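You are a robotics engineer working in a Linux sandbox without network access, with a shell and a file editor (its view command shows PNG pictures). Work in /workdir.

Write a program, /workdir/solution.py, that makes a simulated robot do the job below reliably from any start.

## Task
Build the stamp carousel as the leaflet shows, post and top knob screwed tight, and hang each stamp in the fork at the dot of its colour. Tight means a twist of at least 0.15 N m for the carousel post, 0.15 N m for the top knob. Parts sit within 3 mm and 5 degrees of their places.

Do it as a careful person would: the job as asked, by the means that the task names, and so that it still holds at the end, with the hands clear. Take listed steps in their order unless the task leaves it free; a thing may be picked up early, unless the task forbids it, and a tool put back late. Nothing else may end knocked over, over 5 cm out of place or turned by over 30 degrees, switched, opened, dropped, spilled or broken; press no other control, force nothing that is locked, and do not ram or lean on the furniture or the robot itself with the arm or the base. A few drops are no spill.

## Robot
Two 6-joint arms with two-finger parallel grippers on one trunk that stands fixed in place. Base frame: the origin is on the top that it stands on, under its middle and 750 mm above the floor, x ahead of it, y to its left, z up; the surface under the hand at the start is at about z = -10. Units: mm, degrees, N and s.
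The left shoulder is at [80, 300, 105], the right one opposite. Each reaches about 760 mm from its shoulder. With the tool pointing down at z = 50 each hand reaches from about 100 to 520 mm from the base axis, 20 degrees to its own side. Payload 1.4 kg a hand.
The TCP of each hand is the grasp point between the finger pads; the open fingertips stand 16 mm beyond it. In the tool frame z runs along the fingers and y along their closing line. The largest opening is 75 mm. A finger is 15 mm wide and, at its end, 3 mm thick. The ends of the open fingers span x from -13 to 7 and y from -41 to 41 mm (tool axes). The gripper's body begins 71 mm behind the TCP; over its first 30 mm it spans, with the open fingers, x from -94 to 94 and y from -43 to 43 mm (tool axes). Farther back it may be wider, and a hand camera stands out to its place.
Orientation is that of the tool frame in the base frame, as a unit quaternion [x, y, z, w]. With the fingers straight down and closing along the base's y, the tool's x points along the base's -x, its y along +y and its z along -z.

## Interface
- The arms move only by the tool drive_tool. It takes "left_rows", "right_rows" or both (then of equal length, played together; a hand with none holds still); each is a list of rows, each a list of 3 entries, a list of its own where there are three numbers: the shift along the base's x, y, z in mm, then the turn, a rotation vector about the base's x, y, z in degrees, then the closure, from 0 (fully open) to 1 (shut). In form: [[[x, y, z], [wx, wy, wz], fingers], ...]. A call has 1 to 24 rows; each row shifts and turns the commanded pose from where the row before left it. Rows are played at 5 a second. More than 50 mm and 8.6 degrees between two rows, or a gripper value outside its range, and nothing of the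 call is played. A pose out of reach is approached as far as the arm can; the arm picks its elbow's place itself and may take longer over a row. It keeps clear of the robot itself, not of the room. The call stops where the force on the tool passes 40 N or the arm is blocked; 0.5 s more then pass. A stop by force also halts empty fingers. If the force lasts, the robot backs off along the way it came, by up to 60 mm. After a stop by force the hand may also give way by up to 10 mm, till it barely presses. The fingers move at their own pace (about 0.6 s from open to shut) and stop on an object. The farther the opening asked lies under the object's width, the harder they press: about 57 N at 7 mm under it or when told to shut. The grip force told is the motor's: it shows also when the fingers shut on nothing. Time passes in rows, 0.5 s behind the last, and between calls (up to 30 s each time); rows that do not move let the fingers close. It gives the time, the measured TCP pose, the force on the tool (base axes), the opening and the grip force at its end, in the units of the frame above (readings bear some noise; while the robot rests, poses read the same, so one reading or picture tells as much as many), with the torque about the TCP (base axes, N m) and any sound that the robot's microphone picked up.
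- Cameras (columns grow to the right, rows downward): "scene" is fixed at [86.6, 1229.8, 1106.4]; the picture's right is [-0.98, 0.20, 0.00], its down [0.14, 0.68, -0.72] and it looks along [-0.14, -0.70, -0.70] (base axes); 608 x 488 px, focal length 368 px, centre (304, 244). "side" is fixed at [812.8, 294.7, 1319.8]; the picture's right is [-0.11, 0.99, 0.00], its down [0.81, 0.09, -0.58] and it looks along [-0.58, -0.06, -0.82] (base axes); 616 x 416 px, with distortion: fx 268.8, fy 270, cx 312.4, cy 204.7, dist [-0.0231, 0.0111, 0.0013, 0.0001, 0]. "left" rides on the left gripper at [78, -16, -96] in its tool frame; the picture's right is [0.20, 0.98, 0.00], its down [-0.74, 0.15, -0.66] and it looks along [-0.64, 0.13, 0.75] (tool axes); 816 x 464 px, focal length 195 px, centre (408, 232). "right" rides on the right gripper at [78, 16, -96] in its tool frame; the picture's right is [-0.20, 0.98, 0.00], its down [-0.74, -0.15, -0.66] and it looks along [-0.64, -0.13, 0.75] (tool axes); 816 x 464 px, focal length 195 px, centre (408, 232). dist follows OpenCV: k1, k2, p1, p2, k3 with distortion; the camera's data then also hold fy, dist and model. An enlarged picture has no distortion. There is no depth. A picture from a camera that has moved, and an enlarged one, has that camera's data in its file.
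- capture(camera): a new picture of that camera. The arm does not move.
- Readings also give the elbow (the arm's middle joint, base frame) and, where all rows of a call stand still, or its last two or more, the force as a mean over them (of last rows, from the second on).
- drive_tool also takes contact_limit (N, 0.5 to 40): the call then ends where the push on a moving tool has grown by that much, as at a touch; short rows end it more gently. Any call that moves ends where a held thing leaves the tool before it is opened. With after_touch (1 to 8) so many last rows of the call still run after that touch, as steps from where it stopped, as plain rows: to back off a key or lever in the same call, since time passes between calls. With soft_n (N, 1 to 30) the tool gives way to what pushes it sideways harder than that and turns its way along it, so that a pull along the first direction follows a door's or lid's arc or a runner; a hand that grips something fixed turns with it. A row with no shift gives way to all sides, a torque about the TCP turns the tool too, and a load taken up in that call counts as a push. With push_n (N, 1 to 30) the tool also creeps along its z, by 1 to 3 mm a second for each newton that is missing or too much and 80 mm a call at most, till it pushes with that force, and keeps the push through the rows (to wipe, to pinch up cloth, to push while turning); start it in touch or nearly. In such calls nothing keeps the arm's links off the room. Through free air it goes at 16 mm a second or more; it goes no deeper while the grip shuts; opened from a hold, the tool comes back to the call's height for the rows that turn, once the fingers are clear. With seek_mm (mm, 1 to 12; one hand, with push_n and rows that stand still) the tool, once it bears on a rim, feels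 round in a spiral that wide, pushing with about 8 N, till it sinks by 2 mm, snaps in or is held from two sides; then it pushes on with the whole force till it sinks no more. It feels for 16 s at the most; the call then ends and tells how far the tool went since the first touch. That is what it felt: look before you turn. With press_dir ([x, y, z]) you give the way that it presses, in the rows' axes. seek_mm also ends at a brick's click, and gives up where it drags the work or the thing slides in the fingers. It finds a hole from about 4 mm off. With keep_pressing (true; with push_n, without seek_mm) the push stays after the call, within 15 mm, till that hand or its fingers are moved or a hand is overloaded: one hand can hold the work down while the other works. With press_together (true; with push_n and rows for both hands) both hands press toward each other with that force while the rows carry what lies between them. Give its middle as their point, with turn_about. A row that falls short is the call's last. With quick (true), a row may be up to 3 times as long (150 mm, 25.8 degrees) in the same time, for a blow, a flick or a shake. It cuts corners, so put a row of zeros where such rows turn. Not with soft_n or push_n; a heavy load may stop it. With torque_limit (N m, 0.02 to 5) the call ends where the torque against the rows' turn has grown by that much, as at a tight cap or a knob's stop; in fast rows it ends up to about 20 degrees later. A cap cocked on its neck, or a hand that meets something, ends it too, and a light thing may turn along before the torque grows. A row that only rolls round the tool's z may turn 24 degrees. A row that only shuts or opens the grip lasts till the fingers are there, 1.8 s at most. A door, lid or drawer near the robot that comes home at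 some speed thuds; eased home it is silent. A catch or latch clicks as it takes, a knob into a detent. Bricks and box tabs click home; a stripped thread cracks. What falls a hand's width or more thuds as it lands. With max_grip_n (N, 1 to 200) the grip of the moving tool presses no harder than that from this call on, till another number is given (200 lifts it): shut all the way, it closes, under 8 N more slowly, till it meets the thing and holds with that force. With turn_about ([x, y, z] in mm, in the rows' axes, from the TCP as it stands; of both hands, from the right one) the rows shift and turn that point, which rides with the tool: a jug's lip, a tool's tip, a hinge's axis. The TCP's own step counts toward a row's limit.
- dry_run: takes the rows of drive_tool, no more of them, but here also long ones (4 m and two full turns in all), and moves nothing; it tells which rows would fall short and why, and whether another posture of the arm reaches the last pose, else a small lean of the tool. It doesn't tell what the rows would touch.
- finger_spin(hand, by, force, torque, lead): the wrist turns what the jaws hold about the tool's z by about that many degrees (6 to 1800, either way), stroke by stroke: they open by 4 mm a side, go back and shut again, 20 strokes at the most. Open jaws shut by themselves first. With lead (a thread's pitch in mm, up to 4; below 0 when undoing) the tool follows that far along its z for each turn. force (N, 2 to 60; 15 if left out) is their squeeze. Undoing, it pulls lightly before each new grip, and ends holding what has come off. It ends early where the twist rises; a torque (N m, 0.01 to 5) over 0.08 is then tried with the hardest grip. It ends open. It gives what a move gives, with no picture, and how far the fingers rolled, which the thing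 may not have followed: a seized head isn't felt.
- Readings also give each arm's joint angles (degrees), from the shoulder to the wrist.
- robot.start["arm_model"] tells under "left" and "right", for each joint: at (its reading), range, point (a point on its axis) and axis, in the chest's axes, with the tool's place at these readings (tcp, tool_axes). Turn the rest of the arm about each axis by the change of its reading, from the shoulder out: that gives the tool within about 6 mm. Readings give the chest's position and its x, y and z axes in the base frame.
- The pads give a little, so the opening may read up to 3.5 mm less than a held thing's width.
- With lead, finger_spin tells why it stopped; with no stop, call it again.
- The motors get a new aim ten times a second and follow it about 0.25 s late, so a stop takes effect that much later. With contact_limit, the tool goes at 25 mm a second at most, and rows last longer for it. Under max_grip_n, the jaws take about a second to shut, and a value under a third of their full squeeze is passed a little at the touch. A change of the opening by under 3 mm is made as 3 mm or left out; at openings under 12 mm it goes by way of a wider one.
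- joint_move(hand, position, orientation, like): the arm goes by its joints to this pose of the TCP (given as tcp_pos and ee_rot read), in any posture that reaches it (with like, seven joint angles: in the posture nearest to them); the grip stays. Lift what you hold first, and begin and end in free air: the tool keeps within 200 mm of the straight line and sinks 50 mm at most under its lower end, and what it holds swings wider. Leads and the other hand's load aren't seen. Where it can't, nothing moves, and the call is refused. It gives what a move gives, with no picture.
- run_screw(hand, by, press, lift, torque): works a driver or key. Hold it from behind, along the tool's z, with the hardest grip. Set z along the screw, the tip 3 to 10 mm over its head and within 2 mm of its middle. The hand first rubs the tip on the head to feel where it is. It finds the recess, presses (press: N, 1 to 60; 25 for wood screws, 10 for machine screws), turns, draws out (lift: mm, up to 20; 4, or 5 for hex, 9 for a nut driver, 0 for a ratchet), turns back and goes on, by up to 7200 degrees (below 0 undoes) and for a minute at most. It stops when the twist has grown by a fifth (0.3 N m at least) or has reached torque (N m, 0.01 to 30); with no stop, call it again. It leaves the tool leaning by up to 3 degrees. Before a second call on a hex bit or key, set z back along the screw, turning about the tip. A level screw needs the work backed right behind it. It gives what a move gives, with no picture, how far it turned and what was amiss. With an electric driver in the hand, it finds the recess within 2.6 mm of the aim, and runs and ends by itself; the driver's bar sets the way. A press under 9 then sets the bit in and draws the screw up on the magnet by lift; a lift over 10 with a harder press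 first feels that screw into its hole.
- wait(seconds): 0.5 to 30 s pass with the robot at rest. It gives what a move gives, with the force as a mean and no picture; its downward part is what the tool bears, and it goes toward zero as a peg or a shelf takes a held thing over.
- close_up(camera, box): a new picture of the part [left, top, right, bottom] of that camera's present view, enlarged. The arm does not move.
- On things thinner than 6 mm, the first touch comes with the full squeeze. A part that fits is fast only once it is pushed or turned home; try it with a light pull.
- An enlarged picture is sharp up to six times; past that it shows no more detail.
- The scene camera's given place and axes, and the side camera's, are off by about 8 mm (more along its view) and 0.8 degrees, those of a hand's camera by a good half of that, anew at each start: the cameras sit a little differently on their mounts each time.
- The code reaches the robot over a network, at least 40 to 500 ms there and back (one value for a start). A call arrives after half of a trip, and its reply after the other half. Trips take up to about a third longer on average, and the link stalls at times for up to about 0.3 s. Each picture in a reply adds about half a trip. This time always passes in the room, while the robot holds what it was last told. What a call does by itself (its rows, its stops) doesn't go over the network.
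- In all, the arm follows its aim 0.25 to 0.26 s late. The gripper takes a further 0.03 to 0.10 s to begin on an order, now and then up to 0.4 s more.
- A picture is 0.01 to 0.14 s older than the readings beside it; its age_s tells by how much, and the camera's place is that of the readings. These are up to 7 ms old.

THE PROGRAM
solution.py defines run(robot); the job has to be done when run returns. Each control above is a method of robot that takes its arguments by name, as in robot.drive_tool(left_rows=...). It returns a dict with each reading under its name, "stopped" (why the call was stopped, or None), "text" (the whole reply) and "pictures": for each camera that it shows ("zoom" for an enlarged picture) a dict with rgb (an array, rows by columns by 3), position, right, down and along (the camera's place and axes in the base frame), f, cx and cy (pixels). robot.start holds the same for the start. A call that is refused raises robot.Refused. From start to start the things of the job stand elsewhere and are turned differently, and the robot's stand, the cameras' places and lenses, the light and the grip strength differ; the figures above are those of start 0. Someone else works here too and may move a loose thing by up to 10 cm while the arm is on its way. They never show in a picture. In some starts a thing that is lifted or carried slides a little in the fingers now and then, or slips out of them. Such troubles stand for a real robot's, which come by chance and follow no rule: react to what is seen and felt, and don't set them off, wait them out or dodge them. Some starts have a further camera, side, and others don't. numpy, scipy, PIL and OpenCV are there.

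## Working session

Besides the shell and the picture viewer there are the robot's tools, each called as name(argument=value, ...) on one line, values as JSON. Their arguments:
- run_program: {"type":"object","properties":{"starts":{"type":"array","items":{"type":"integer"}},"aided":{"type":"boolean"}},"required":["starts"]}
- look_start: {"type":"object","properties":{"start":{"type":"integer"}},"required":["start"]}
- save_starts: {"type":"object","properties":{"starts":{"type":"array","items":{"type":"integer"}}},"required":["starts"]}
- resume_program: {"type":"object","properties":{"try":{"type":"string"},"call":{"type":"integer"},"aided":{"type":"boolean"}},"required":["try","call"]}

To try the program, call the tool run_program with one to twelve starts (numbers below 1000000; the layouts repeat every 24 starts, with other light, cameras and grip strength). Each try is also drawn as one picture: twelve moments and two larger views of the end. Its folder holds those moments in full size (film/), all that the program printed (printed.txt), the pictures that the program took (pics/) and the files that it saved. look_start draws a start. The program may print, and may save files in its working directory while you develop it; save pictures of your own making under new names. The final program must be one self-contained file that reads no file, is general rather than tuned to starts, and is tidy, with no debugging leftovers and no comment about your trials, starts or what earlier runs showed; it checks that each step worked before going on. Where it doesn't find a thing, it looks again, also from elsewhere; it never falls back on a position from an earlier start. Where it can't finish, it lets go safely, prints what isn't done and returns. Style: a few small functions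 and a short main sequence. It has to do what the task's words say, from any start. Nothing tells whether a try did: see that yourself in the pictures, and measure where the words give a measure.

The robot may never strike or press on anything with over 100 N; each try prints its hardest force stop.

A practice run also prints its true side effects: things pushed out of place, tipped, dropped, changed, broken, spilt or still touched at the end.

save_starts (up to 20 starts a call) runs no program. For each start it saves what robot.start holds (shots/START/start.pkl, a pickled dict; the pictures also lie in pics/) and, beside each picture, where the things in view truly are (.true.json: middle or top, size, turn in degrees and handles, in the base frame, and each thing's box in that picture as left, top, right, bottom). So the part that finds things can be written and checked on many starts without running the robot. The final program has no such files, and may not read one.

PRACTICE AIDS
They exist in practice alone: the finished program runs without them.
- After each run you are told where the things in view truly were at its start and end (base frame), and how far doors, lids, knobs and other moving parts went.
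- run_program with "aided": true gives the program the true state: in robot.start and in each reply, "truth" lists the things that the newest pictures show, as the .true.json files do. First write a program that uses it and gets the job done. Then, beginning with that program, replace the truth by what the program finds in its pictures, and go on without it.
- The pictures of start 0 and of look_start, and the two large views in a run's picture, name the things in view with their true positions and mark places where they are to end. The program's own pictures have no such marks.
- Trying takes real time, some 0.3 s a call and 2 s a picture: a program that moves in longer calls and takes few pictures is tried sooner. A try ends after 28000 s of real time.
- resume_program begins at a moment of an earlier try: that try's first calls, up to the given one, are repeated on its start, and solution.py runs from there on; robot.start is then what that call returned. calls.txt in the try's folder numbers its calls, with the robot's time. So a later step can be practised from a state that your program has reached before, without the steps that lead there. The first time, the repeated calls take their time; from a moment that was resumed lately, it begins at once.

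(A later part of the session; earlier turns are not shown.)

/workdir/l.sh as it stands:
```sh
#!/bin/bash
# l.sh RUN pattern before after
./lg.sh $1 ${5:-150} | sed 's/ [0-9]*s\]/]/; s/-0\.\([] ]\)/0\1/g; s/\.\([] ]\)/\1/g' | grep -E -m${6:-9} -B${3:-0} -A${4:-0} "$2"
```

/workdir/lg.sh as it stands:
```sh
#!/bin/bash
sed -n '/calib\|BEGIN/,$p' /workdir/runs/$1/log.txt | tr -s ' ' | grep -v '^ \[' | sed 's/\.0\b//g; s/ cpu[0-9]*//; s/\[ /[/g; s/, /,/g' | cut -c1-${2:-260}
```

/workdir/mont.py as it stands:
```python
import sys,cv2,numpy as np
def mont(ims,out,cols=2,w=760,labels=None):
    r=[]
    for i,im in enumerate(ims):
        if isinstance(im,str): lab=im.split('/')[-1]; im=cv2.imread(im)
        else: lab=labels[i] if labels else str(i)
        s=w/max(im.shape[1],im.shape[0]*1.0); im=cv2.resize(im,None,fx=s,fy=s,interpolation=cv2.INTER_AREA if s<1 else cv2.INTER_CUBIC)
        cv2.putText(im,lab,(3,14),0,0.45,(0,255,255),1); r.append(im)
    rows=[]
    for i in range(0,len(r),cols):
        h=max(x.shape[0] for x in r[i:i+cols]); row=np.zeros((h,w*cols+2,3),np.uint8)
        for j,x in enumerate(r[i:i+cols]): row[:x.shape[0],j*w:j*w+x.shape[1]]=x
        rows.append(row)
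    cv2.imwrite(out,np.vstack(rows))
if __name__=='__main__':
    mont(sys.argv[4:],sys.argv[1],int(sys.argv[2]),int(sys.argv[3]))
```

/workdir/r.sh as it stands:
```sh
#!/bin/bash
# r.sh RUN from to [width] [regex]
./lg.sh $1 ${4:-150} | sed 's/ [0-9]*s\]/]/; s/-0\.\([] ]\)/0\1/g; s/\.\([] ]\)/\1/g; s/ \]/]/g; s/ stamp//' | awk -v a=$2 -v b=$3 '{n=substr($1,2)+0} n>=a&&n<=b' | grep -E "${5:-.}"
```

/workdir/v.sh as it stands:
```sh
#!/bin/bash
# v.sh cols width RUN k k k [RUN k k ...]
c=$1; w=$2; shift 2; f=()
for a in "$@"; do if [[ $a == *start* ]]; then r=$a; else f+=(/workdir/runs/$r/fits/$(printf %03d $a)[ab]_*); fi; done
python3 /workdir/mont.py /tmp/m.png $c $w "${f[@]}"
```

View /workdir/runs/031_start3/film.png

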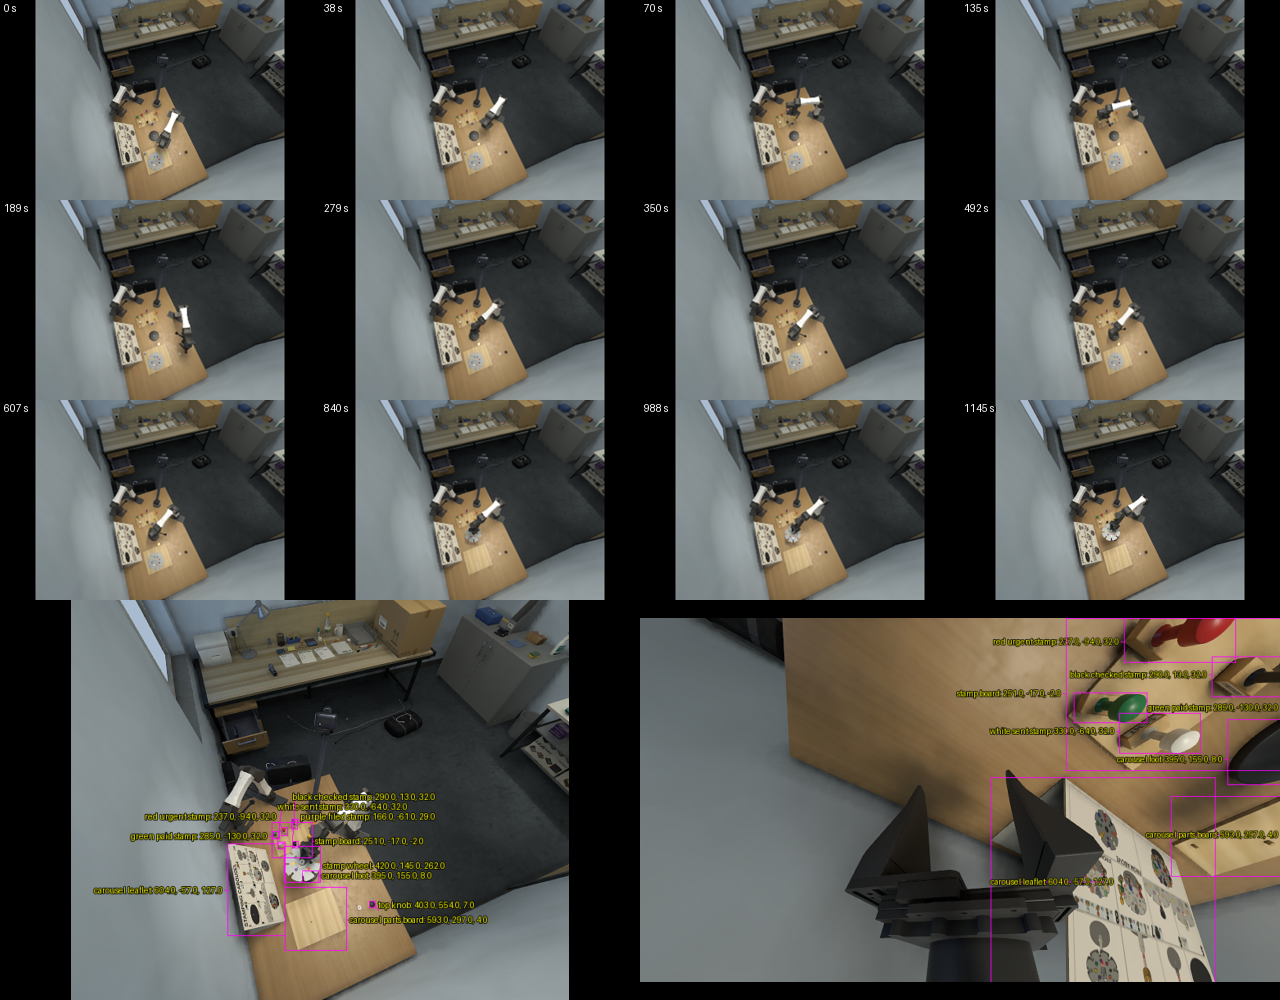

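```bash
cd /workdir && ./v.sh 2 800 031_start3 63 67 72 73 && ./l.sh 031_start2 "BEGIN install wheel" 0 400 170 1 | grep -v "rock" | head -50 | cut -c1-170; grep calib runs/031_start3/log.txt
```

```text
[305] BEGIN install wheel
[305] grasp fetch right 32 225 cost 18
[307] #87 refit wheel 0.79 at [380.8 166 10.8] lean 0.4 moved [-0.8 -1.5 2.8 -0.1 -0.4 -0.1] err [-1 2 2] y-1 t0
[307] #88 refit wheel 0.87 at [380.7 166 10.8] lean 0.4 moved [0 0 0 -0.1 -0.4 0 ] err [-1 2 2] y-1 t0
[314] #89 measure_load wheel 0.82 at [381.4 164.2 40.4] lean 0.4 moved [0.1 0.3 1 0.2 0.2 0.2] err [0 0 5] y-1 t1
[316] #90 measure_load wheel 0.84 at [417.1 -117.1 146.5] lean 0.8 moved [0 0 0 0 0 0] err [-3 1 3] y0 t1
[319] #91 measure_load wheel 0.85 at [416.2 -115.8 138.1] lean 0.4 moved [-0.4 0.5 -0.1 0 0 0 ] err [-4 1 4] y-1 t0
[339] #92 measure_load wheel 0.86 at [415.3 -117.1 111.6] lean 0.3 moved [-0.1 -0.4 0.2 -0.4 0.3 -0.1] err [-3 1 3] y0 t0
[359] #93 measure_load wheel 0.83 at [415.7 -117.8 111.5] lean 0.4 moved [-0.2 -0.1 0 -0.1 0.1 -0.1] err [-2 0 3] y0 t0
[378] TROUBLE the wheel does not go down ['run','run','build','attempt','install','stack_on']
[378] BEGIN recover wheel
[385] #94 measure_load wheel 0.86 at [212 -69.6 28.9] lean 0.2 moved [0 -0.1 0 -0.1 0 0 ] err [-2 3 0] y-0 t0
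[392] #95 refit wheel 0.90 at [213.2 -65.1 0.9] lean 0.3 moved [3.2 4.9 0.9 -0.3 -0.2 -0.3] err [-1 2 0] y-0 t0
[392] #96 refit wheel 0.90 at [213.2 -65.1 0.9] lean 0.3 moved [0 0 0 -0.3 -0.2 0 ] err [-1 2 0] y-0 t0
[396] #97 refit wheel 0.94 at [211.3 -66.9 0.1] lean 0.4 moved [2.2 2.2 -3.9 -0.3 -0.3 2.9] err [-3 0 0] y-0 t0
[396] #98 refit wheel 0.95 at [211.3 -66.9 0.1] lean 0.4 moved [0 0 0 -0.3 -0.3 0 ] err [-3 0 0] y-0 t0
[400] #99 refit_stack foot 0.73 at [413.7 -116.2 0.6] lean 0.5 moved [-2.7 0.4 0.6 -0.4 0.2 0 ] err [-2 1 0] y-0 t0
[402] #100 refit_stack foot 0.66 at [413.9 -116.7 0 ] lean 0.4 moved [0.2 -0.5 -0.6 0 -0.2 0 ] err [-2 0 0] y-0 t0
[402] DONE recover wheel:[206,-61,2] y-60 t0
[402] BEGIN install wheel
[402] grasp fetch right 16 150 cost 18
[404] #101 refit wheel 0.94 at [213.1 -63.6 1.3] lean 0.6 moved [1.7 3.3 1.2 0.4 -0.3 -0.1] err [-1 3 1] y-0 t0
[404] #102 refit wheel 0.94 at [213 -63.6 1.3] lean 0.5 moved [0 0 0 0.1 -0.5 0 ] err [-1 3 1] y-0 t0
[410] #103 measure_load wheel 0.89 at [214.3 -65.1 29.4] lean 0.5 moved [1.5 -0.1 -0.2 0 -0.1 -0.2] err [0 3 2] y-0 t0
[412] #104 measure_load wheel 0.89 at [412.8 -115.8 140.6] lean 0.3 moved [0 0 0 0 0 0] err [-2 0 3] y-1 t1
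[414] #105 measure_load wheel 0.89 at [413 -115.5 134.4] lean 0.4 moved [0.3 -0.6 -0.2 0 0.1 0 ] err [-2 0 4] y-1 t1
[439] #106 measure_load wheel 0.85 at [414.6 -117.3 82.6] lean 0.8 moved [0.1 -0.4 0.1 0 -0.2 -7.5] err [-1 1 3] y-0 t0
[465] #107 measure_load wheel 0.84 at [414.1 -117.2 82.6] lean 0.9 moved [-0.1 0.2 0.2 0.1 -0.1 0.1] err [-1 1 3] y-1 t0
[487] TROUBLE the wheel does not go down ['run','run','build','attempt','install','stack_on']
[487] BEGIN recover wheel
[494] #108 measure_load wheel 0.89 at [210.6 -70.6 20.1] lean 0.3 moved [0.1 0 -6.1 0 -0.6 0.1] err [0 3 2] y0 t0
[501] #109 refit wheel 0.94 at [210.8 -68 1.6] lean 0.5 moved [0.8 2 1.6 0.1 -0.5 0.1] err [0 3 1] y0 t0
[501] #110 refit wheel 0.95 at [210.8 -68 1.6] lean 0.5 moved [0 0 0 0.1 -0.5 0 ] err [0 3 1] y0 t0
[505] #111 refit wheel 0.95 at [208.9 -70.3 0.7] lean 0.4 moved [2.1 1.7 -3.3 -0.3 -0.3 3 ] err [-2 1 0] y0 t0
[505] #112 refit wheel 0.95 at [208.9 -70.3 0.7] lean 0.4 moved [0 0 0 -0.2 -0.3 0 ] err [-2 1 0] y0 t0
[509] #113 refit_stack foot 0.70 at [415.3 -117.7 1 ] lean 0.5 moved [-2.6 1 1 0 0.5 0 ] err [-1 -1 1] y-0 t0
[511] #114 refit_stack foot 0.67 at [414 -116.8 0.2] lean 0.5 moved [-1.3 0.9 -0.8 -0.5 -0.4 0 ] err [-2 0 0] y-0 t0
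[511] DONE recover wheel:[203,-65,2] y-60 t0
[511] BEGIN install wheel
[511] grasp fetch right 16 270 cost 19
[513] #115 refit wheel 0.94 at [209.2 -67.4 1.3] lean 0.6 moved [0.3 2.9 0.6 0.1 -0.3 0 ] err [-2 4 1] y0 t0
[513] #116 refit wheel 0.94 at [209.2 -67.4 1.3] lean 0.5 moved [0 0 0 -0.1 -0.5 0 ] err [-2 4 1] y0 t0
[519] #117 measure_load wheel 0.89 at [209.4 -68.9 28.9] lean 0.5 moved [0.3 -0.5 -0.2 0 0.1 -0.2] err [-1 3 1] y-0 t0
[521] #118 measure_load wheel 0.89 at [414.6 -116 136.4] lean 0.9 moved [0 0 0 0 0 0] err [-2 0 3] y-0 t1
[523] #119 measure_load wheel 0.89 at [414.2 -115.9 135.4] lean 0.5 moved [0.4 -0.6 0 0 0 0 ] err [-3 0 4] y-0 t1
[549] #120 measure_load wheel 0.84 at [413.5 -116.4 82.4] lean 0.7 moved [0.2 -0.4 0.2 0.2 -0.1 -0.2] err [-3 2 3] y0 t0
[580] #121 measure_load wheel 0.83 at [413.8 -116.3 82.4] lean 0.8 moved [0 -0.1 0.1 -0.1 0 0 ] err [-2 2 3] y-0 t0
[608] TROUBLE the wheel does not go down ['run','run','build','attempt','install','stack_on']
[608] BEGIN recover wheel
[615] #122 measure_load wheel 0.88 at [208.9 -68.9 29 ] lean 0.1 moved [0 0 0.2 0.1 0 -0.1] err [-2 3 1] y0 t1
[32 38s cpu5] calib left [[-0.0, 0.71, -0.35, -5.93, -1.85, 2.42], [0.0, 0.05, 0.06, 0.16, 0.11, 0.0], [0.15, 0.0, -0.0, 0.02, 0.03, 0.1], [0.0, 0.0, 6.45, 0.21, -0.29, -0.0], [-7.37, 3.32, -0.62, 0.35, -0.54, 0.63]]
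```

View /tmp/m.png

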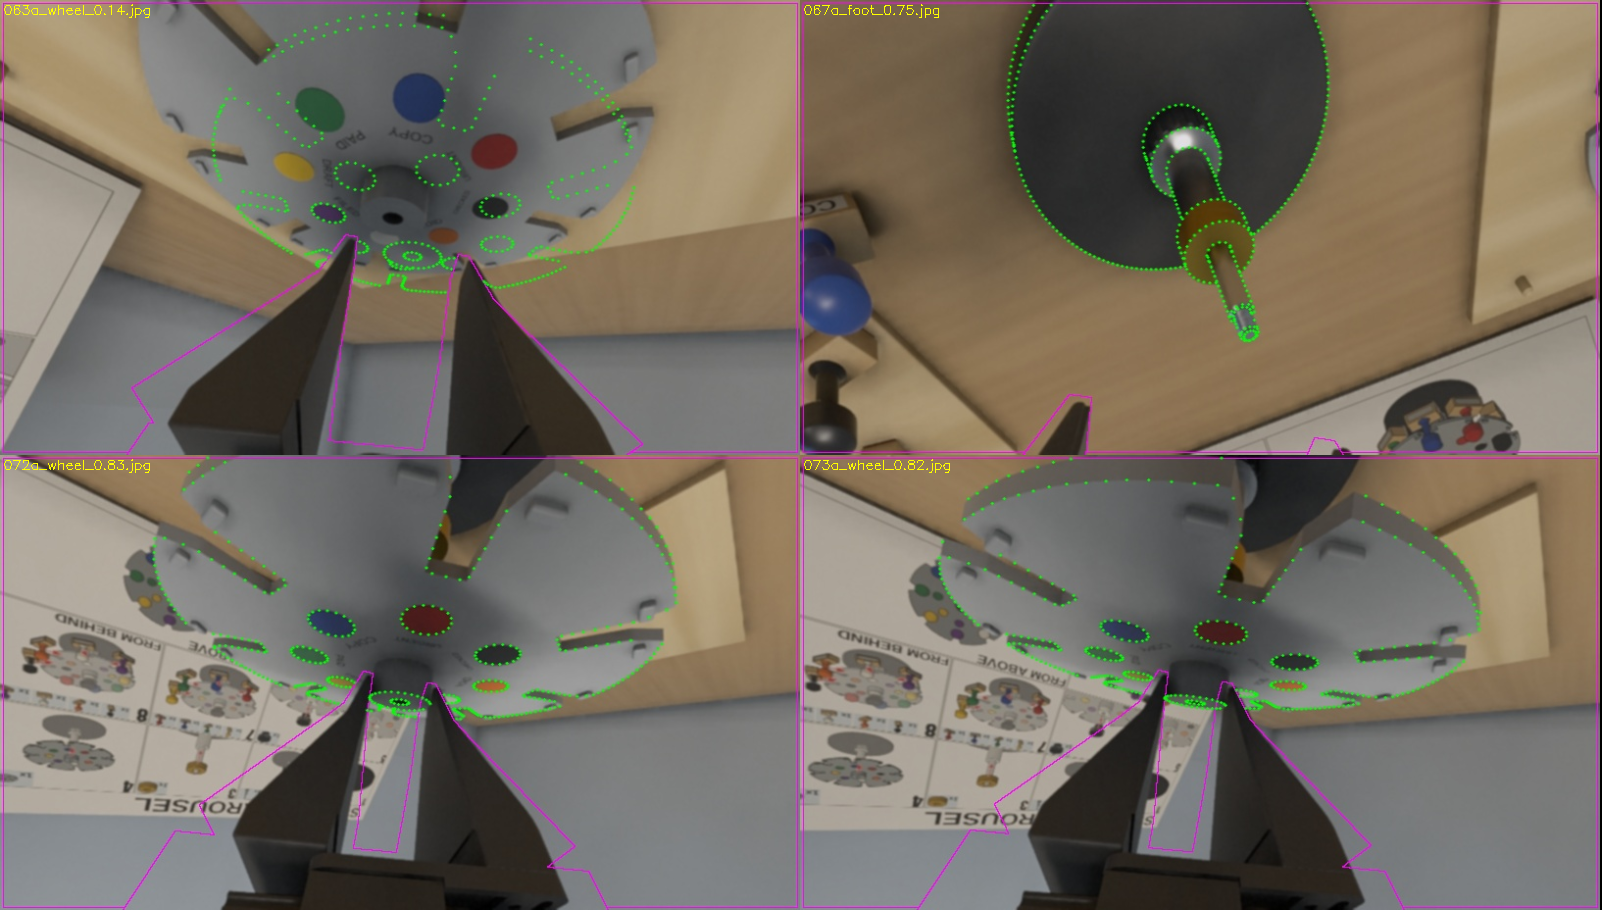

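```bash
cd /workdir && cat src/40_plan.py
```

```text
# ---------------------------------------------------------------- planning

TILTS = np.array([-90, -70, -55, -40, -25, -12, 0, 8, 16, 24, 32, 40, 48, 55, 62, 70, 80, 90, 105, 120])
TURNS = np.arange(0, 360, 15)
LINK_BALLS = [(1, (0, 0, 150), 40), (1, (0, 0, 205), 40), (2, (0, 0, 0), 52), (2, (60, 0, 55), 42),
              (2, (120, 0, 60), 38), (2, (180, 0, 60), 38), (3, (0, 0, 0), 45), (3, (60, 0, 35), 45),
              (4, (0, 0, 0), 42), (5, (45, 0, 0), 40), (6, (45, 0, -118), 20)]


class Cell:
    """The robot's arms and what is known of the things round them."""

    def __init__(self, robot):
        self.arms = [Arm(robot, "left"), Arm(robot, "right")]
        self.parts, self.handled, self.upset = make_parts(), None, False
        self.foot, self.wheel = self.parts["foot"], self.parts["wheel"]
        self.desk, self.boards, self.walls = Board(4000, 4000, np.eye(4)), [], []
        self.fixtures = [pillar([(60, 0), (60, 100)], np.eye(4)),
                         pillar([(34, 0), (34, 150), (50, 150), (50, 800)], turned(EY, -18, 85 * EZ))]
        for T in pose([(60, 300, 0), (60, -300, 0)]):
            self.fixtures += [Box((-48, -120, 0), (48, 120, 76), T), pillar([(74, 0), (74, 152), (55, 152), (55, 175)], T)]

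    def bodies(self, *without):
        placed = [part for part in self.parts.values() if part.T is not None and part not in without]
        return placed + self.fixtures + self.walls + self.boards + [self.desk]

    def stack(self, *kinds):
        return [part for part in self.parts.values() if part.mounted and type(part) in kinds]

    def loose(self):
        return [part for part in self.parts.values() if not part.mounted and part.T is not None]

    def missing(self):
        return [part for part in self.parts.values() if part.T is None]

    def other(self, arm):
        return self.arms[arm is self.arms[0]]


def pillar(profile, T):
    body = Part("pillar", profile)
    body.T = T
    return body


def hand_balls(arm, gap):
    balls = [(*arm.camera[:3, 3] + (10, 0, -11), 23)]
    balls += [(x, y, -84, 18) for x in (-78, -44, -10) for y in (-36, 0, 36)]
    balls += [(x, side * (gap / 2 + 20), -70, 13) for x in (-85, -58, -30, -5) for side in (-1, 1)]
    for z in (14.5, 9, 2, -7, -18, -33, -52):
        back, front, thick = (np.interp(-z, -FINGER[:, 0], column) for column in FINGER.T[1:])
        balls += [(x, side * (gap + thick) / 2, z, thick / 2) for side in (-1, 1)
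                  for x in np.linspace(back + .7 * thick, front - thick / 2, 4)]
    return np.array(balls)


def arm_balls(arm, q, gap=None, load=None):
    """Centres and radii of balls that fill the arm, for each row of angles; finer if given a gap."""
    frames = [arm.mount @ T for T in links(q)]
    centres = np.stack([frames[link][..., :3, :] @ (*at, 1) for link, at, _ in LINK_BALLS], -2)
    radii = np.array([r for _, _, r in LINK_BALLS], float)
    balls = np.array([(-44, 0, -70, 80), (-10, 0, -15, 55)]) if gap is None else hand_balls(arm, gap)
    if load:
        balls = np.vstack([balls, np.insert(apply(load.in_hand, load.outline[::2]), 3, 1, 1)])
    carried = np.insert(balls[:, :3], 3, 1, 1) @ frames[6][..., :3, :].swapaxes(-1, -2)
    return np.concatenate([centres, carried], -2), np.r_[radii, balls[:, 3]]


def berthed(arm, margin):
    centres, radii = arm_balls(arm, arm.berth)
    return Balls(centres, np.maximum(radii, 45) + margin)


def clearance(cell, arm, q, gap, bodies, travelling=False):
    """The least distance, up to 25 mm, from the arm to the bodies and the other arm, for each row of angles."""
    centres, radii = arm_balls(arm, q, gap, travelling and arm.load)
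    room, radii = np.full(centres.shape[:-1], 25.), np.broadcast_to(radii, centres.shape[:-1])
    for body in bodies + [berthed(cell.other(arm), 20)]:
        local = apply(inv(body.T), centres)
        near = norm(local - local.clip(*body.bounds)) < radii + 25
        if near.any():
            distance = body.distance(local[near]) - radii[near]
            room[near] = np.minimum(room[near], distance if travelling else body.leeway * distance + body.give)
    return room.min(-1)


def detours(arm, goal):
    """Paths to the goal angles that rise ever higher and draw in ever more."""
    lifts = grid((0, 10, 22, 45), (0, 15, 35)) @ [(0, 0, -1, 1, 0, 0), (0, -1, 1, 0, 0, 0)]
    for inward in (0, .5, 1):
        for first, second in sorted(((a, b) for a in lifts for b in lifts), key=lambda ab: np.abs(ab).sum()):
            up, over = np.clip([arm.q + first, goal + second], LOWEST, HIGHEST + arm.calibration[0].clip(max=0))
            corners = np.array([arm.q, up, inward * arm.berth + (1 - inward) * (up + over) / 2, over, goal])
            yield resampled(corners, 48, np.r_[0, np.cumsum(norm(np.diff(corners, axis=0)) + 1e-6)])[1:]


def travel(cell, arm, goal):
    """Takes the arm to the goal angles by the shortest detour that keeps clear."""
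    best, other = (np.inf, None), cell.other(arm)
    if abs(other.q - other.berth).max() > 8 and goal is not arm.berth:
        travel(cell, other, other.berth)
    gap, bodies = max(arm.gap, arm.opening), cell.bodies(arm.load)
    ends = np.minimum(clearance(cell, arm, np.array([arm.q, goal]), gap, bodies, True) - 2, 14)
    needed = np.interp(np.arange(48), [0, 9, 38, 47], [ends[0], 14, 14, ends[1]])
    for path in detours(arm, goal):
        lack = (needed - clearance(cell, arm, path, gap, bodies, True)).max()
        if lack < best[0] - .5 or lack <= 0:
            best = lack, path
        if lack <= 0:
            break
    if best[0] > 10:
        raise NoWay("no free way for the arm")
    arm.bias, arm.haven = arm.bias / 2, None
    arm.follow(best[1], .8 if arm.load else 1.)
    arm.haven = arm.tool


def viewpoints(cell, place):
    """Brings an arm to look down at a place, from a new side each time."""
    swing, slant, roll, skew = grid(TURNS[::2], (10, 25, 40, 55), TURNS[::3], (-35, 0, 35)).T
    back = np.maximum(150, (165 - place[2]) / np.cos(np.radians(slant)))
    tools = turned(EZ, swing, place) @ turned(EY, 180 - slant) @ lifted(turned(EZ, roll), -back) @ turned(EX, skew)
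    q = np.array([arm.solve(tools) for arm in cell.arms])
    eyes = np.array([(tools @ arm.camera)[:, :3, 3] for arm in cell.arms])
    sides, screens = unit(eyes - place), [body for body in cell.bodies() if not isinstance(body, Board)]
    costs = 8 * abs(sides[..., 2] - .76) + back / 150 + abs(skew) / 100
    for arm, angles, eye, cost in zip(cell.arms, q, eyes, costs):
        cost += norm(angles - arm.q) / 200 + norm(place - arm.mount[:3, 3]) / 100
        for near in place + 15 * heading(TURNS[::6]):
            cost += 2 * np.any([body.hides(eye, near) for body in screens], 0)
        cramped = clearance(cell, arm, angles, None, cell.bodies(), True) < 14
        cost[cramped | (arm.slack(angles) < 3) | (tools[:, 2, 2] > -.5) | (not arm.ready)] = np.inf
    for _ in range(min(12, np.isfinite(costs).sum())):
        best = np.unravel_index(costs.argmin(), costs.shape)
        with suppress(NoWay):
            travel(cell, cell.arms[best[0]], q[best])
            yield cell.arms[best[0]]
        costs += 3 * (unit(sides[..., :2]) @ unit(sides[best][:2])) ** 2
        costs[best] = np.inf


def grasp(part, tilt, turn):
    """The tool's pose in a part's frame, tilted about the closing line and turned about the part's axis."""
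    cos, sin = np.cos(np.radians(tilt)), abs(np.sin(np.radians(tilt)))
    overlap = 6 - 2 * sin ** 2
    height = part.pinch - 6 + overlap * cos + 5.7 * sin
    return turned(EZ, turn) @ lifted(turned(EY, 180 - tilt), height) @ lifted(np.eye(4), overlap - 16)


def backed(hold, part):
    """A grasp drawn back till the fingers are clear of the part."""
    beyond = (part.height - part.pinch) * hold[..., 2, 2] ** 2 + 14 * hold[..., 2, 0] ** 2
    return hold @ lifted(np.eye(4), -22 - beyond)


def grasp_costs(cell, part, way, shape=None):
    """How awkward each arm, tilt and turn of the grasp is for a part that rests at way[0] and moves along way."""
    grasps, ghost = grasp(part, TILTS[:, None], TURNS), copy.copy(part)
    for top in cell.bodies():
        if isinstance(top, (Board, Leaflet)):
            way = pose(top.T[:3, 2] * max(0, -top.room(apply(way[0], part.outline)).min())) @ way
    tools = np.array([T @ grasps for T in way] + [way[0] @ backed(grasps, part)])
    costs, ghost.T = [], way[0]
    for arm in cell.arms:
        q = arm.solve(tools)
        spare, room = arm.slack(q).min(0), np.zeros(grasps.shape[:2])
        usable = (spare > 0) & (np.ptp(q[..., 5], axis=0) < 90) & (tools[0, ..., 2, 2] < -.3) & arm.ready
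        if usable.any():
            room[usable] = np.minimum(
                clearance(cell, arm, q[[0, -1]][:, usable], part.width + 12, cell.bodies(part) + [shape or ghost]).min(0),
                clearance(cell, arm, q[:-1, usable], part.width, cell.bodies(part)).min(0))
        strain = (TILTS[:, None] / 25) ** 2 + (q[0, ..., 4] / 40) ** 2 + (q[0, ..., 5] / 120) ** 2
        strain = strain + sum(8 * np.exp(-(norm(q[0] - angles) / 35) ** 2) for angles in arm.shunned)
        costs.append(np.where(room > 1.5, strain + 25 / room.clip(1) + 12 / (spare.clip(0) + 1.5), np.inf))
    return np.array(costs)


def clockwise_room(usable):
    """For each grasp, the degrees that it can turn on clockwise."""
    ahead = np.cumprod([np.roll(usable, k, -1) for k in range(len(TURNS))], 0)
    return (ahead.sum(0) - 1) * TURNS[1]


def pairings(taking, leaving):
    """The costs of carrying a part, by the spin about its axis that it is left with, arm, tilt and turn."""
    return np.array([taking + np.roll(leaving, -spin, -1) for spin in range(len(TURNS))])


def cheapest(cell, *options):
    """Of options, each the costs of pairings and a pose, the cheapest: its pose as spun, arm, tilt and turn."""
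    options = [option for option in options if option[0].min() < np.inf]
    if not options:
        raise NoWay("no grasp within reach")
    costs, T = min(options, key=lambda option: option[0].min())
    spin, arm, tilt, turn = np.unravel_index(costs.argmin(), costs.shape)
    return T @ turned(EZ, TURNS[spin]), cell.arms[arm], TILTS[tilt], TURNS[turn]


def lifting(T):
    return [T, lifted(T, 28)]


def open_room(cell, places, part):
    """How far places on the desk are from all that stands or hangs near them, but for one part."""
    things = [body for body in cell.bodies(part) if not isinstance(body, Board)]
    return np.min([body.room(places + z * EZ) for z in (5, 45, 80) for body in things], 0)


def free_spots(cell, part, radius):
    """Level places in the open, well apart from each other; the handiest for a part first."""
    places, foot = grid(np.arange(90, 600, 15), np.arange(-520, 560, 15), [0]), cell.foot.T[:3, 3]
    outside, *rims = (board.beside(places) for board in [cell.desk] + cell.boards)
    places[:, 2] = BOARD * (np.min(rims, 0) < 0)
    room = open_room(cell, places, part)
    cramped = np.min([norm(places - foot)] + [norm((places - arm.mount[:3, 3])[:, :2]) for arm in cell.arms], 0) < 170
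    costs = norm(places - foot) + norm(places - part.middle) / 2 - 3 * room.clip(max=radius + 60) + 300 * cramped
    costs[np.min([room - 16, *np.abs(rims) - 6, -outside - 70], 0) < radius] = np.inf
    while np.isfinite(costs.min()):
        place = places[costs.argmin()]
        costs[norm(places - place) < 55] = np.inf
        yield pose(place)


def laid(part, T, spot):
    """A part's pose when it is turned like T and rests with its middle over a spot."""
    lowest = apply(T, part.outline)[:, 2].min()
    return spot @ pose(-np.r_[apply(T, part.height / 2 * EZ)[:2], lowest]) @ T
```

```bash
cd /workdir/dev && cat res.py h2.py; sed -n 1,60p off.py
```

```text
"""res.py RUN:step:part ... -> builds solution.py that resumes at those states; prints the calls"""
import sys,pickle,base64,zlib,os
sys.path.insert(0,'/workdir/dev')
from off import states,records
S={}
for a in sys.argv[1:]:
    run,step,part,*stop=a.split(':');s=[s for s in states(run) if s[1][0]==step and s[1][1].startswith(part)][0]
    clock=[r['clock'] for n,_,_,r in records(run) if n<=s[0] and 'clock' in r][-1];S[clock]=(s,stop);print(run,s[0],clock)
open('/tmp/res_main.py','w').write(f'''
import base64 as _b, zlib as _z
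@harness
def run(robot):
    S = _pk.loads(_z.decompress(_b.b64decode({base64.b64encode(zlib.compress(pickle.dumps(S)))!r})))
    s, stop = S[min(S, key=lambda c: abs(c - robot.start['clock']))]
    cell = revive(s[2], robot); _S['G'] = s[3]
    robot.start['pictures'] = dict(robot.start.get('pictures') or {{}}, **{{a.name: robot.capture(camera=a.name)['pictures'][a.name] for a in cell.arms}})
    if stop:
        u = undone; globals()['undone'] = lambda cell: u(cell) if not u(cell) or not u(cell)[0].name.startswith(stop[0]) else 1 / 0
    try: build(robot, cell)
    except ZeroDivisionError: return
    stand_clear(robot, cell); print('left', [p.name for p in undone(cell)])
''')
os.system('cd /workdir; ./mk.sh src/*.py dev/rec.py dev/aid.py '+os.environ.get('X','')+' /tmp/res_main.py')
from off import *
for run in sys.argv[1:]:
  R=records(run);hist={};W=None;print('==',run,*[f"{s[1][1][:3]}{'!'*(s[1][0]=='recover')}:{s[0]}" for s in states(run) if s[1][0] in('install','recover')])
  for n,name,kw,r in R:
    T={t['name']:t for t in r.get('truth') or [] if 'centre' in t}
    W=T.get('stamp wheel')
    for k,t in T.items():
        if W and W['centre'][2]>50 and k.endswith('stamp') and abs(t['centre'][2]-W['centre'][2]+17)<14:
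            d=np.subtract(t['centre'],W['centre']);rr=norm(d[:2]);y=wrap(t['yaw']-W['yaw']-45*list(COLOURS).index(k.split()[0]));h=hist.setdefault(k,[])
            if 60<rr<80:
                if not h or abs(y-h[-1][2])>1.8:h.append((n,rr,y,t['tilt']))
  for k,v in hist.items():print(k.split()[0],*[f'{n}:{rr:.0f}/{y:.0f}/t{t:.0f}' for n,rr,y,t in v])
import sys,glob,pickle,os,json,time
sys.path.insert(0,'/workdir');sys.path.insert(0,'/workdir/dev')
for f in sorted(glob.glob('/workdir/src/*.py')): exec(compile(open(f).read(),f,'exec'))
from mont import mont
np.set_printoptions(precision=2,suppress=True,linewidth=220)
def oldlog(n): return pickle.load(open(sorted(glob.glob(f'/workdir/runs/{n}*'))[-1]+'/log.pkl','rb'))
class Fake:
    def __init__(s,l):
        n=l['cam'];s.l=l;s.start={n+'_tcp_pos':l['p'],n+'_ee_rot':Rotation.from_matrix(l['R']).as_quat(),n+'_finger_gap':l['gap']}
    def capture(s,camera): return {'pictures':{camera:s.l}}
def oldview(l): return View(Arm(Fake(l),l['cam']))
def draw(v,bodies=(),others=(),mask=True,im=None,col=(0,255,0)):
    im=(255*(v.image[:,:,::-1]/255)**.75).astype(np.uint8).copy() if im is None else im
    if mask: im[cv2.morphologyEx(v.free,cv2.MORPH_GRADIENT,np.ones((2,2),np.uint8))>0]=(255,0,255)
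    for b in bodies:
        for u in v.project(v.edges(b,[*bodies,*others])[0]): cv2.circle(im,tuple((u*16).astype(int)),14,col,-1,cv2.LINE_AA,4)
    return im
def records(run):
    d=sorted(glob.glob(f'/workdir/runs/{run}'))[-1];R=[]
    with open(d+'/rec.pkl','rb') as f:
        while 1:
            try:R.append(pickle.load(f))
            except EOFError:break
    files=[f for f in sorted(glob.glob(d+'/pics/*.png'),key=lambda f:int(os.path.basename(f).split('_')[0]))]
    shots=[p for n,name,kw,r in R[1:] for p in r['pictures'].values()]
    for p,f in zip(shots,files[len(files)-len(shots):]):p['file']=f
    for k,p in R[0][3]['pictures'].items():p['file']=d+f'/pics/000_{k}.png'
    return R
def withrgb(r): return dict(r,pictures={k:dict(p,rgb=cv2.imread(p['file'])[:,:,::-1].copy()) for k,p in r['pictures'].items()})
def tp(r,n):return pose(r[n+'_tcp_pos'],Rotation.from_quat(r[n+'_ee_rot']).as_rotvec(degrees=True))
def cp(p):return pose(p['position'],Rotation.from_matrix(np.array([p['right'],p['down'],p['along']]).T).as_rotvec(degrees=True))
def truths(R):
    T={}
    for n,name,kw,r in R:
        for t in r.get('truth') or []:
            if 'centre' in t and t['centre'][2]>-50:T.setdefault(t['name'],t)
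    return T
class Stills:
    """serves the recorded pictures of one standstill"""
    def __init__(s,R): s.start=withrgb(R[0][3])
    def capture(s,camera): return withrgb(s.now[0][1])
    def close_up(s,camera,box): return withrgb(min([x for x in s.now if 'box' in x[0]],key=lambda x:abs(np.array(x[0]['box'])-box).sum())[1]) if len(s.now)>1 else {'pictures':{'zoom':s.capture(camera)['pictures'][camera]}}
def refine_shape(make,p0,sigma,items,reaches=(2,1.5,1,.7,.5,.5,.4)):
    """items: [views, T, spread, others]"""
    p=np.array(p0,float);sigma=np.array(sigma,float)
    for mm in reaches:
        H=np.diag(1/sigma**2);g=H@(p0-p);sh=[]
        for it in items:
            views,T,spread,others=it;b=make(p);b.T=T;sh.append(fit([b],views,spread,others,reach=max(mm,.5))[0]);T=it[1]=b.T;rows=[]
            for v in views:
                step=max(6/v.scale(T[:3,3]),norm(b.bounds[1]-b.bounds[0])/150)*1.0137;eye=apply(inv(T),v.eye)
                P,A=joined(b.edges(eye,step));ok=v.shows(apply(T,P),[b,*others]);Pw=apply(T,P)[ok];Aw=A[ok]@T[:3,:3].T
                px=np.clip(mm*v.scale(T[:3,3]),2,30);off,clear,J=v.match(Pw,Aw,T[:3,3],px);uv,nn=v.trace(Pw,Aw);K=[]
                for i in range(len(p)):
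                    P2=joined(make(p+1e-4*np.eye(len(p))[i]).edges(eye,step))[0]
                    K.append(((v.project(apply(T,P2)[ok])-uv)*nn).sum(1)*1e4 if len(P2)==len(P) else 0*off)
                w=np.sqrt(clear/(px/4)**2/(1+(off/(px/4))**2)/6);rows.append(w[:,None]*np.c_[J,np.array(K).T,off])
            M=np.vstack(rows);M=M.T@M;M[:6,:6]+=np.diag(1/np.square(spread,dtype=float));S=M[6:,6:]-M[6:,:6]@np.linalg.solve(M[:6,:6],M[:6,6:])
            H+=S[:-1,:-1];g+=S[:-1,-1]
        p+=np.linalg.solve(H,g)*1.3
```

```bash
cd /workdir/dev && python3 m2.py 031 2>&1 | tail -30; python3 h2.py 031_start20 031_start0 031_start21 2>&1 | cut -c1-220
```

```text
031_start0 | post tw 0.27 rel [155. 161.] d 6.0 foot 0.0 | knob tw 0.33 d 1.0 post -5.0 foot -1.0
031_start11 | post tw 0.22 rel [-58. -51.] d 7.0 foot 0.0 | knob tw 0.52 d 0.0 post -8.0 foot 0.0
031_start14 | post tw 0.31 rel [-14. -12.] d 2.0 foot 0.0 | knob tw 0.35 d 1.0 post 0.0 foot -1.0
031_start15 | post tw 0.26 rel [ 179. -177.] d 4.0 foot 0.0 | knob tw 0.61 d 0.0 post -3.0 foot 0.0
031_start17 | post tw 0.28 rel [170. 170.] d 0.0 foot 0.0 | knob tw 0.83 d 0.0 post 0.0 foot 0.0
031_start2 | post tw 0.29 rel [59. 60.] d 1.0 foot 0.0 | knob tw 0.23 d 19.0 post 0.0 foot 0.0
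031_start20 | post tw 0.26 rel [70. 68.] d -2.0 foot 0.0 | knob tw 0.74 d 0.0 post 0.0 foot -1.0
031_start21 | post tw 0.29 rel [-23. -23.] d 0.0 foot 0.0 | knob tw 0.66 d 0.0 post 0.0 foot 0.0
031_start22 | post tw 0.29 rel [76. 77.] d 1.0 foot -1.0 | knob tw 0.59 d 0.0 post 0.0 foot 0.0
031_start3 | post tw 0.22 rel [-177. -173.] d 4.0 foot -1.0
031_start6 | post tw 0.38 rel [-173. -173.] d 0.0 foot 0.0 | knob tw 0.43 d 0.0 post 0.0 foot 0.0
031_start9 | post tw 0.26 rel [-59. -60.] d -1.0 foot 0.0 | knob tw 0.55 d 0.0 post 0.0 foot -2.0
== 031_start20 pos:94 col:185 whe:214 spa:267 kno:291 yel:405 gre:430 blu:453 red:476 bla:500 ora:523 whi:548 pur:575 pur!:654 pur:714
yellow 421:72/0/t1
green 444:74/1/t1 497:69/-1/t4
blue 467:70/0/t2 497:68/-4/t4
red 491:70/0/t2 497:67/-10/t4
black 514:70/-1/t3
orange 539:69/0/t3
white 564:68/0/t1
purple 754:68/-1/t1
== 031_start0 pos:84 col:205 whe:234 whe!:260 whe:278 spa:302 kno:328 yel:445 gre:489 blu:531 red:556 bla:579 ora:607 whi:635 pur:660
black 597:70/0/t3
yellow 478:71/0/t1
green 522:69/-5/t1 576:68/-3/t3
blue 547:71/0/t3
red 570:71/-1/t2
orange 622:69/2/t2
white 651:69/0/t2
purple 676:70/1/t1
== 031_start21 pos:90 col:215 whe:253 spa:306 kno:332 yel:482 gre:504 blu:532 red:555 red!:621 red:638 bla:654 ora:681 whi:707 pur:733
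yellow 495:68/1/t2
green 521:72/0/t1
blue 546:72/1/t2 614:69/-1/t4
red 608:73/-3/t3
black 668:70/-1/t3
orange 696:68/0/t2 697:69/-2/t2 726:68/0/t1
white 725:69/0/t1
purple 750:70/1/t2
```

```bash
cd /workdir && cat dev/m2.py; ./r.sh 031_start20 485 500 190; ./l.sh 031_start2 "BEGIN install knob" 0 0; ./l.sh 031_start2 "DONE install knob" 12 0 170
```

```text
from off import *
for d in sorted(sum([glob.glob('/workdir/runs/'+a+'*/drives.pkl') for a in sys.argv[1:]],[])):
    run=d.split('/')[-2];D=loadall(d);R=records(run);RR={x[0]:x[3] for x in R}
    S=[x for x in D if 'screw' in x['by'] or 'tighten' in x['by']];G=[]
    for x in S:
        f=RR[x['n']][x['arm']+'_finger_force']
        if x['by'][-2:]==['through','follow'] and f>3:
            if G and x['n']<G[-1][-1][0]+12:G[-1].append((x['n'],x['T'][2],f,x['gap']))
            else:G.append([(x['n'],x['T'][2],f,x['gap'])])
    def yaw(name,n,dirn):
        for m in range(n,n+dirn*60,dirn):
            for t in (RR.get(m) or {}).get('truth') or []:
                if t['name']==name and RR[m]['pictures']:return t['yaw']
        return np.nan
    s=run
    for g in G:
        g=np.array(g);a,b=int(g[0,0]),int(g[-1,0]);y=lambda nm:np.array([yaw(nm,a,-1),yaw(nm,b,1)])
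        f,p,k=y('carousel foot'),y('carousel post'),y('top knob');tw=g[:,1].max()-np.median(g[g[:,2]<25,1])
        s+=f" | post tw {tw:.2f} rel {wrap(p-f)} d {wrap(np.diff(p-f))[0]} foot {wrap(np.diff(f))[0]}" if g[0,3]<20 else f" | knob tw {tw:.2f} d {wrap(np.diff(k-p))[0]} post {wrap(np.diff(p-f))[0]} foot {wrap(np.diff(f))[0]}"
    print(s)
[488] rock settle [275.3 274 110.6] [-0.8 -0.1 -0.4 -0.2 0.1 0] [-1 -1 -2] 21.4
[489] #125 refit_stack wheel 0.80 at [300.3 176.2 81.4] lean 2.3 moved [0.2 1.3 0.1 -0.1 0.3 0] err [0 1 2] y-1 t2
[490] #126 measure_load red 0.58 at [278.8 273.8 48.2] lean 3.1 moved [0.7 -0.3 -0.3 -0.5 -0.5 0.3] err [2 2 -2] y-0 t3
[492] rock settle [284 243.6 109.7] [0.3 -0.3 0.1 0.1 -0.2 0.1] [2 0 0] 21.4
[493] #127 refit_stack wheel 0.77 at [300.2 175.7 81.3] lean 2.5 moved [-0.1 -0.5 -0.1 0.2 -0.2 0.2] err [0 0 2] y-0 t3
[495] rock settle [283.4 240.8 102.4] [-0.6 -0.4 0.2 0 0.1 -0.1] [-1 0 -1] 21.4
[496] #128 refit_stack wheel 0.76 at [300.4 175.3 81.4] lean 2.8 moved [0.2 -0.4 0.1 -0.2 -0.3 0.7] err [0 0 2] y-1 t3
[499] #129 refit_stack wheel 0.75 at [300.4 176.1 81.6] lean 3.7 moved [-0.1 0.8 0.2 -0.2 -0.8 9.7] err [0 0 2] y-1 t4
[500] #130 check_seat red 0.57 at [277.8 239 38.7] lean 3.7 moved [0 0 0 0 0 0] err [1 1 -1] y0 t4
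[500] seat red True True score 1.01
[500] DONE install red:[279,239,65] y-166 t4
[500] BEGIN install black
[500] grasp fetch left 8 180 cost 13
[729] BEGIN install knob
[822] rock screw [413.6 -125.2 136.7] [0 -0.2 -1 0 0.3 -0.1] [0 0 -2] 44.1
[827] rock screw [412.9 -124.9 137.5] [-0.7 0.1 0.2 -0.1 0 0 ] [0 0 0] 43.9
[835] rock screw [414.3 -125.1 134.9] [0.7 -0.1 -2.1 0.1 0.3 -0.1] [1 0 -1] 44.8
[843] rock screw [414.7 -125.3 136.8] [1.1 -0.3 0.1 0 0 -0.1] [5 1 2] 43.9
[851] rock screw [411.9 -125.2 136.4] [-1.7 -0.2 -0.1 0 0.1 0 ] [1 -1 0] 43.9
[859] rock screw [412.9 -125.2 137.1] [-0.7 -0.2 0.6 0.1 0 0.1] [2 0 0] 43.9
[868] rock screw [413.9 -124.5 138.1] [0.3 0.5 1.7 0 -0.2 0 ] [0 0 0] 44.6
[876] rock screw [412.2 -125.6 137.2] [-1.4 -0.6 0.8 0 0.1 0 ] [0 0 0] 44.1
[884] rock screw [413.9 -124.6 137.8] [0.3 0.4 1.4 0.2 -0.2 -0.1] [0 0 -1] 44.6
[893] #163 refit_stack wheel 0.84 at [413.6 -116.2 82.8] lean 0.3 moved [0.2 1.1 1.4 0.3 0.1 -0.1] err [-2 1 3] y-1 t0
[894] #164 check_seat knob 0.56 at [413.7 -117.1 112.5] lean 0.3 moved [0 -1.1 0.7 0.3 -0.2 0 ] err [-2 0 4] y0 t0
[894] seat knob True True score 0.86
[894] DONE install knob:[408,-111,113] y-38 t0
```

```bash
cd /workdir && cat dev/tq2.py
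```

```text
from off import *
run=sys.argv[1];a,b=map(int,sys.argv[2:4])
D={d['n']:d for d in loadall(f'/workdir/runs/{run}/drives.pkl')}
for n,name,kw,r in records(run):
    if a<=n<=b:
        T={t['name']:t for t in r.get('truth') or [] if 'centre' in t}
        if name=='drive_tool':
            h='left' if 'left_rows' in kw else 'right';rows=kw[h+'_rows'];tz=sum(x[1][2] for x in rows)
            print(n,h[0],'/'.join(D[n]['by'][-3:]) if n in D else 'STOP',len(rows),f'turn {tz:.0f}',{k:v for k,v in kw.items() if 'rows' not in k} or '','gap',r[h+'_finger_gap'],'f',r[h+'_finger_force'],'Tz',r[h+'_wrist_torque'][2],'F',np.round(r[h+'_wrist_force']),'z',r[h+'_tcp_pos'][2])
        elif T: print(n,name,*[f"{k.split()[-1]}:{t['centre']} y{t['yaw']} t{t['tilt']}" for k,t in T.items() if k.split()[-1] in sys.argv[4:]])
```

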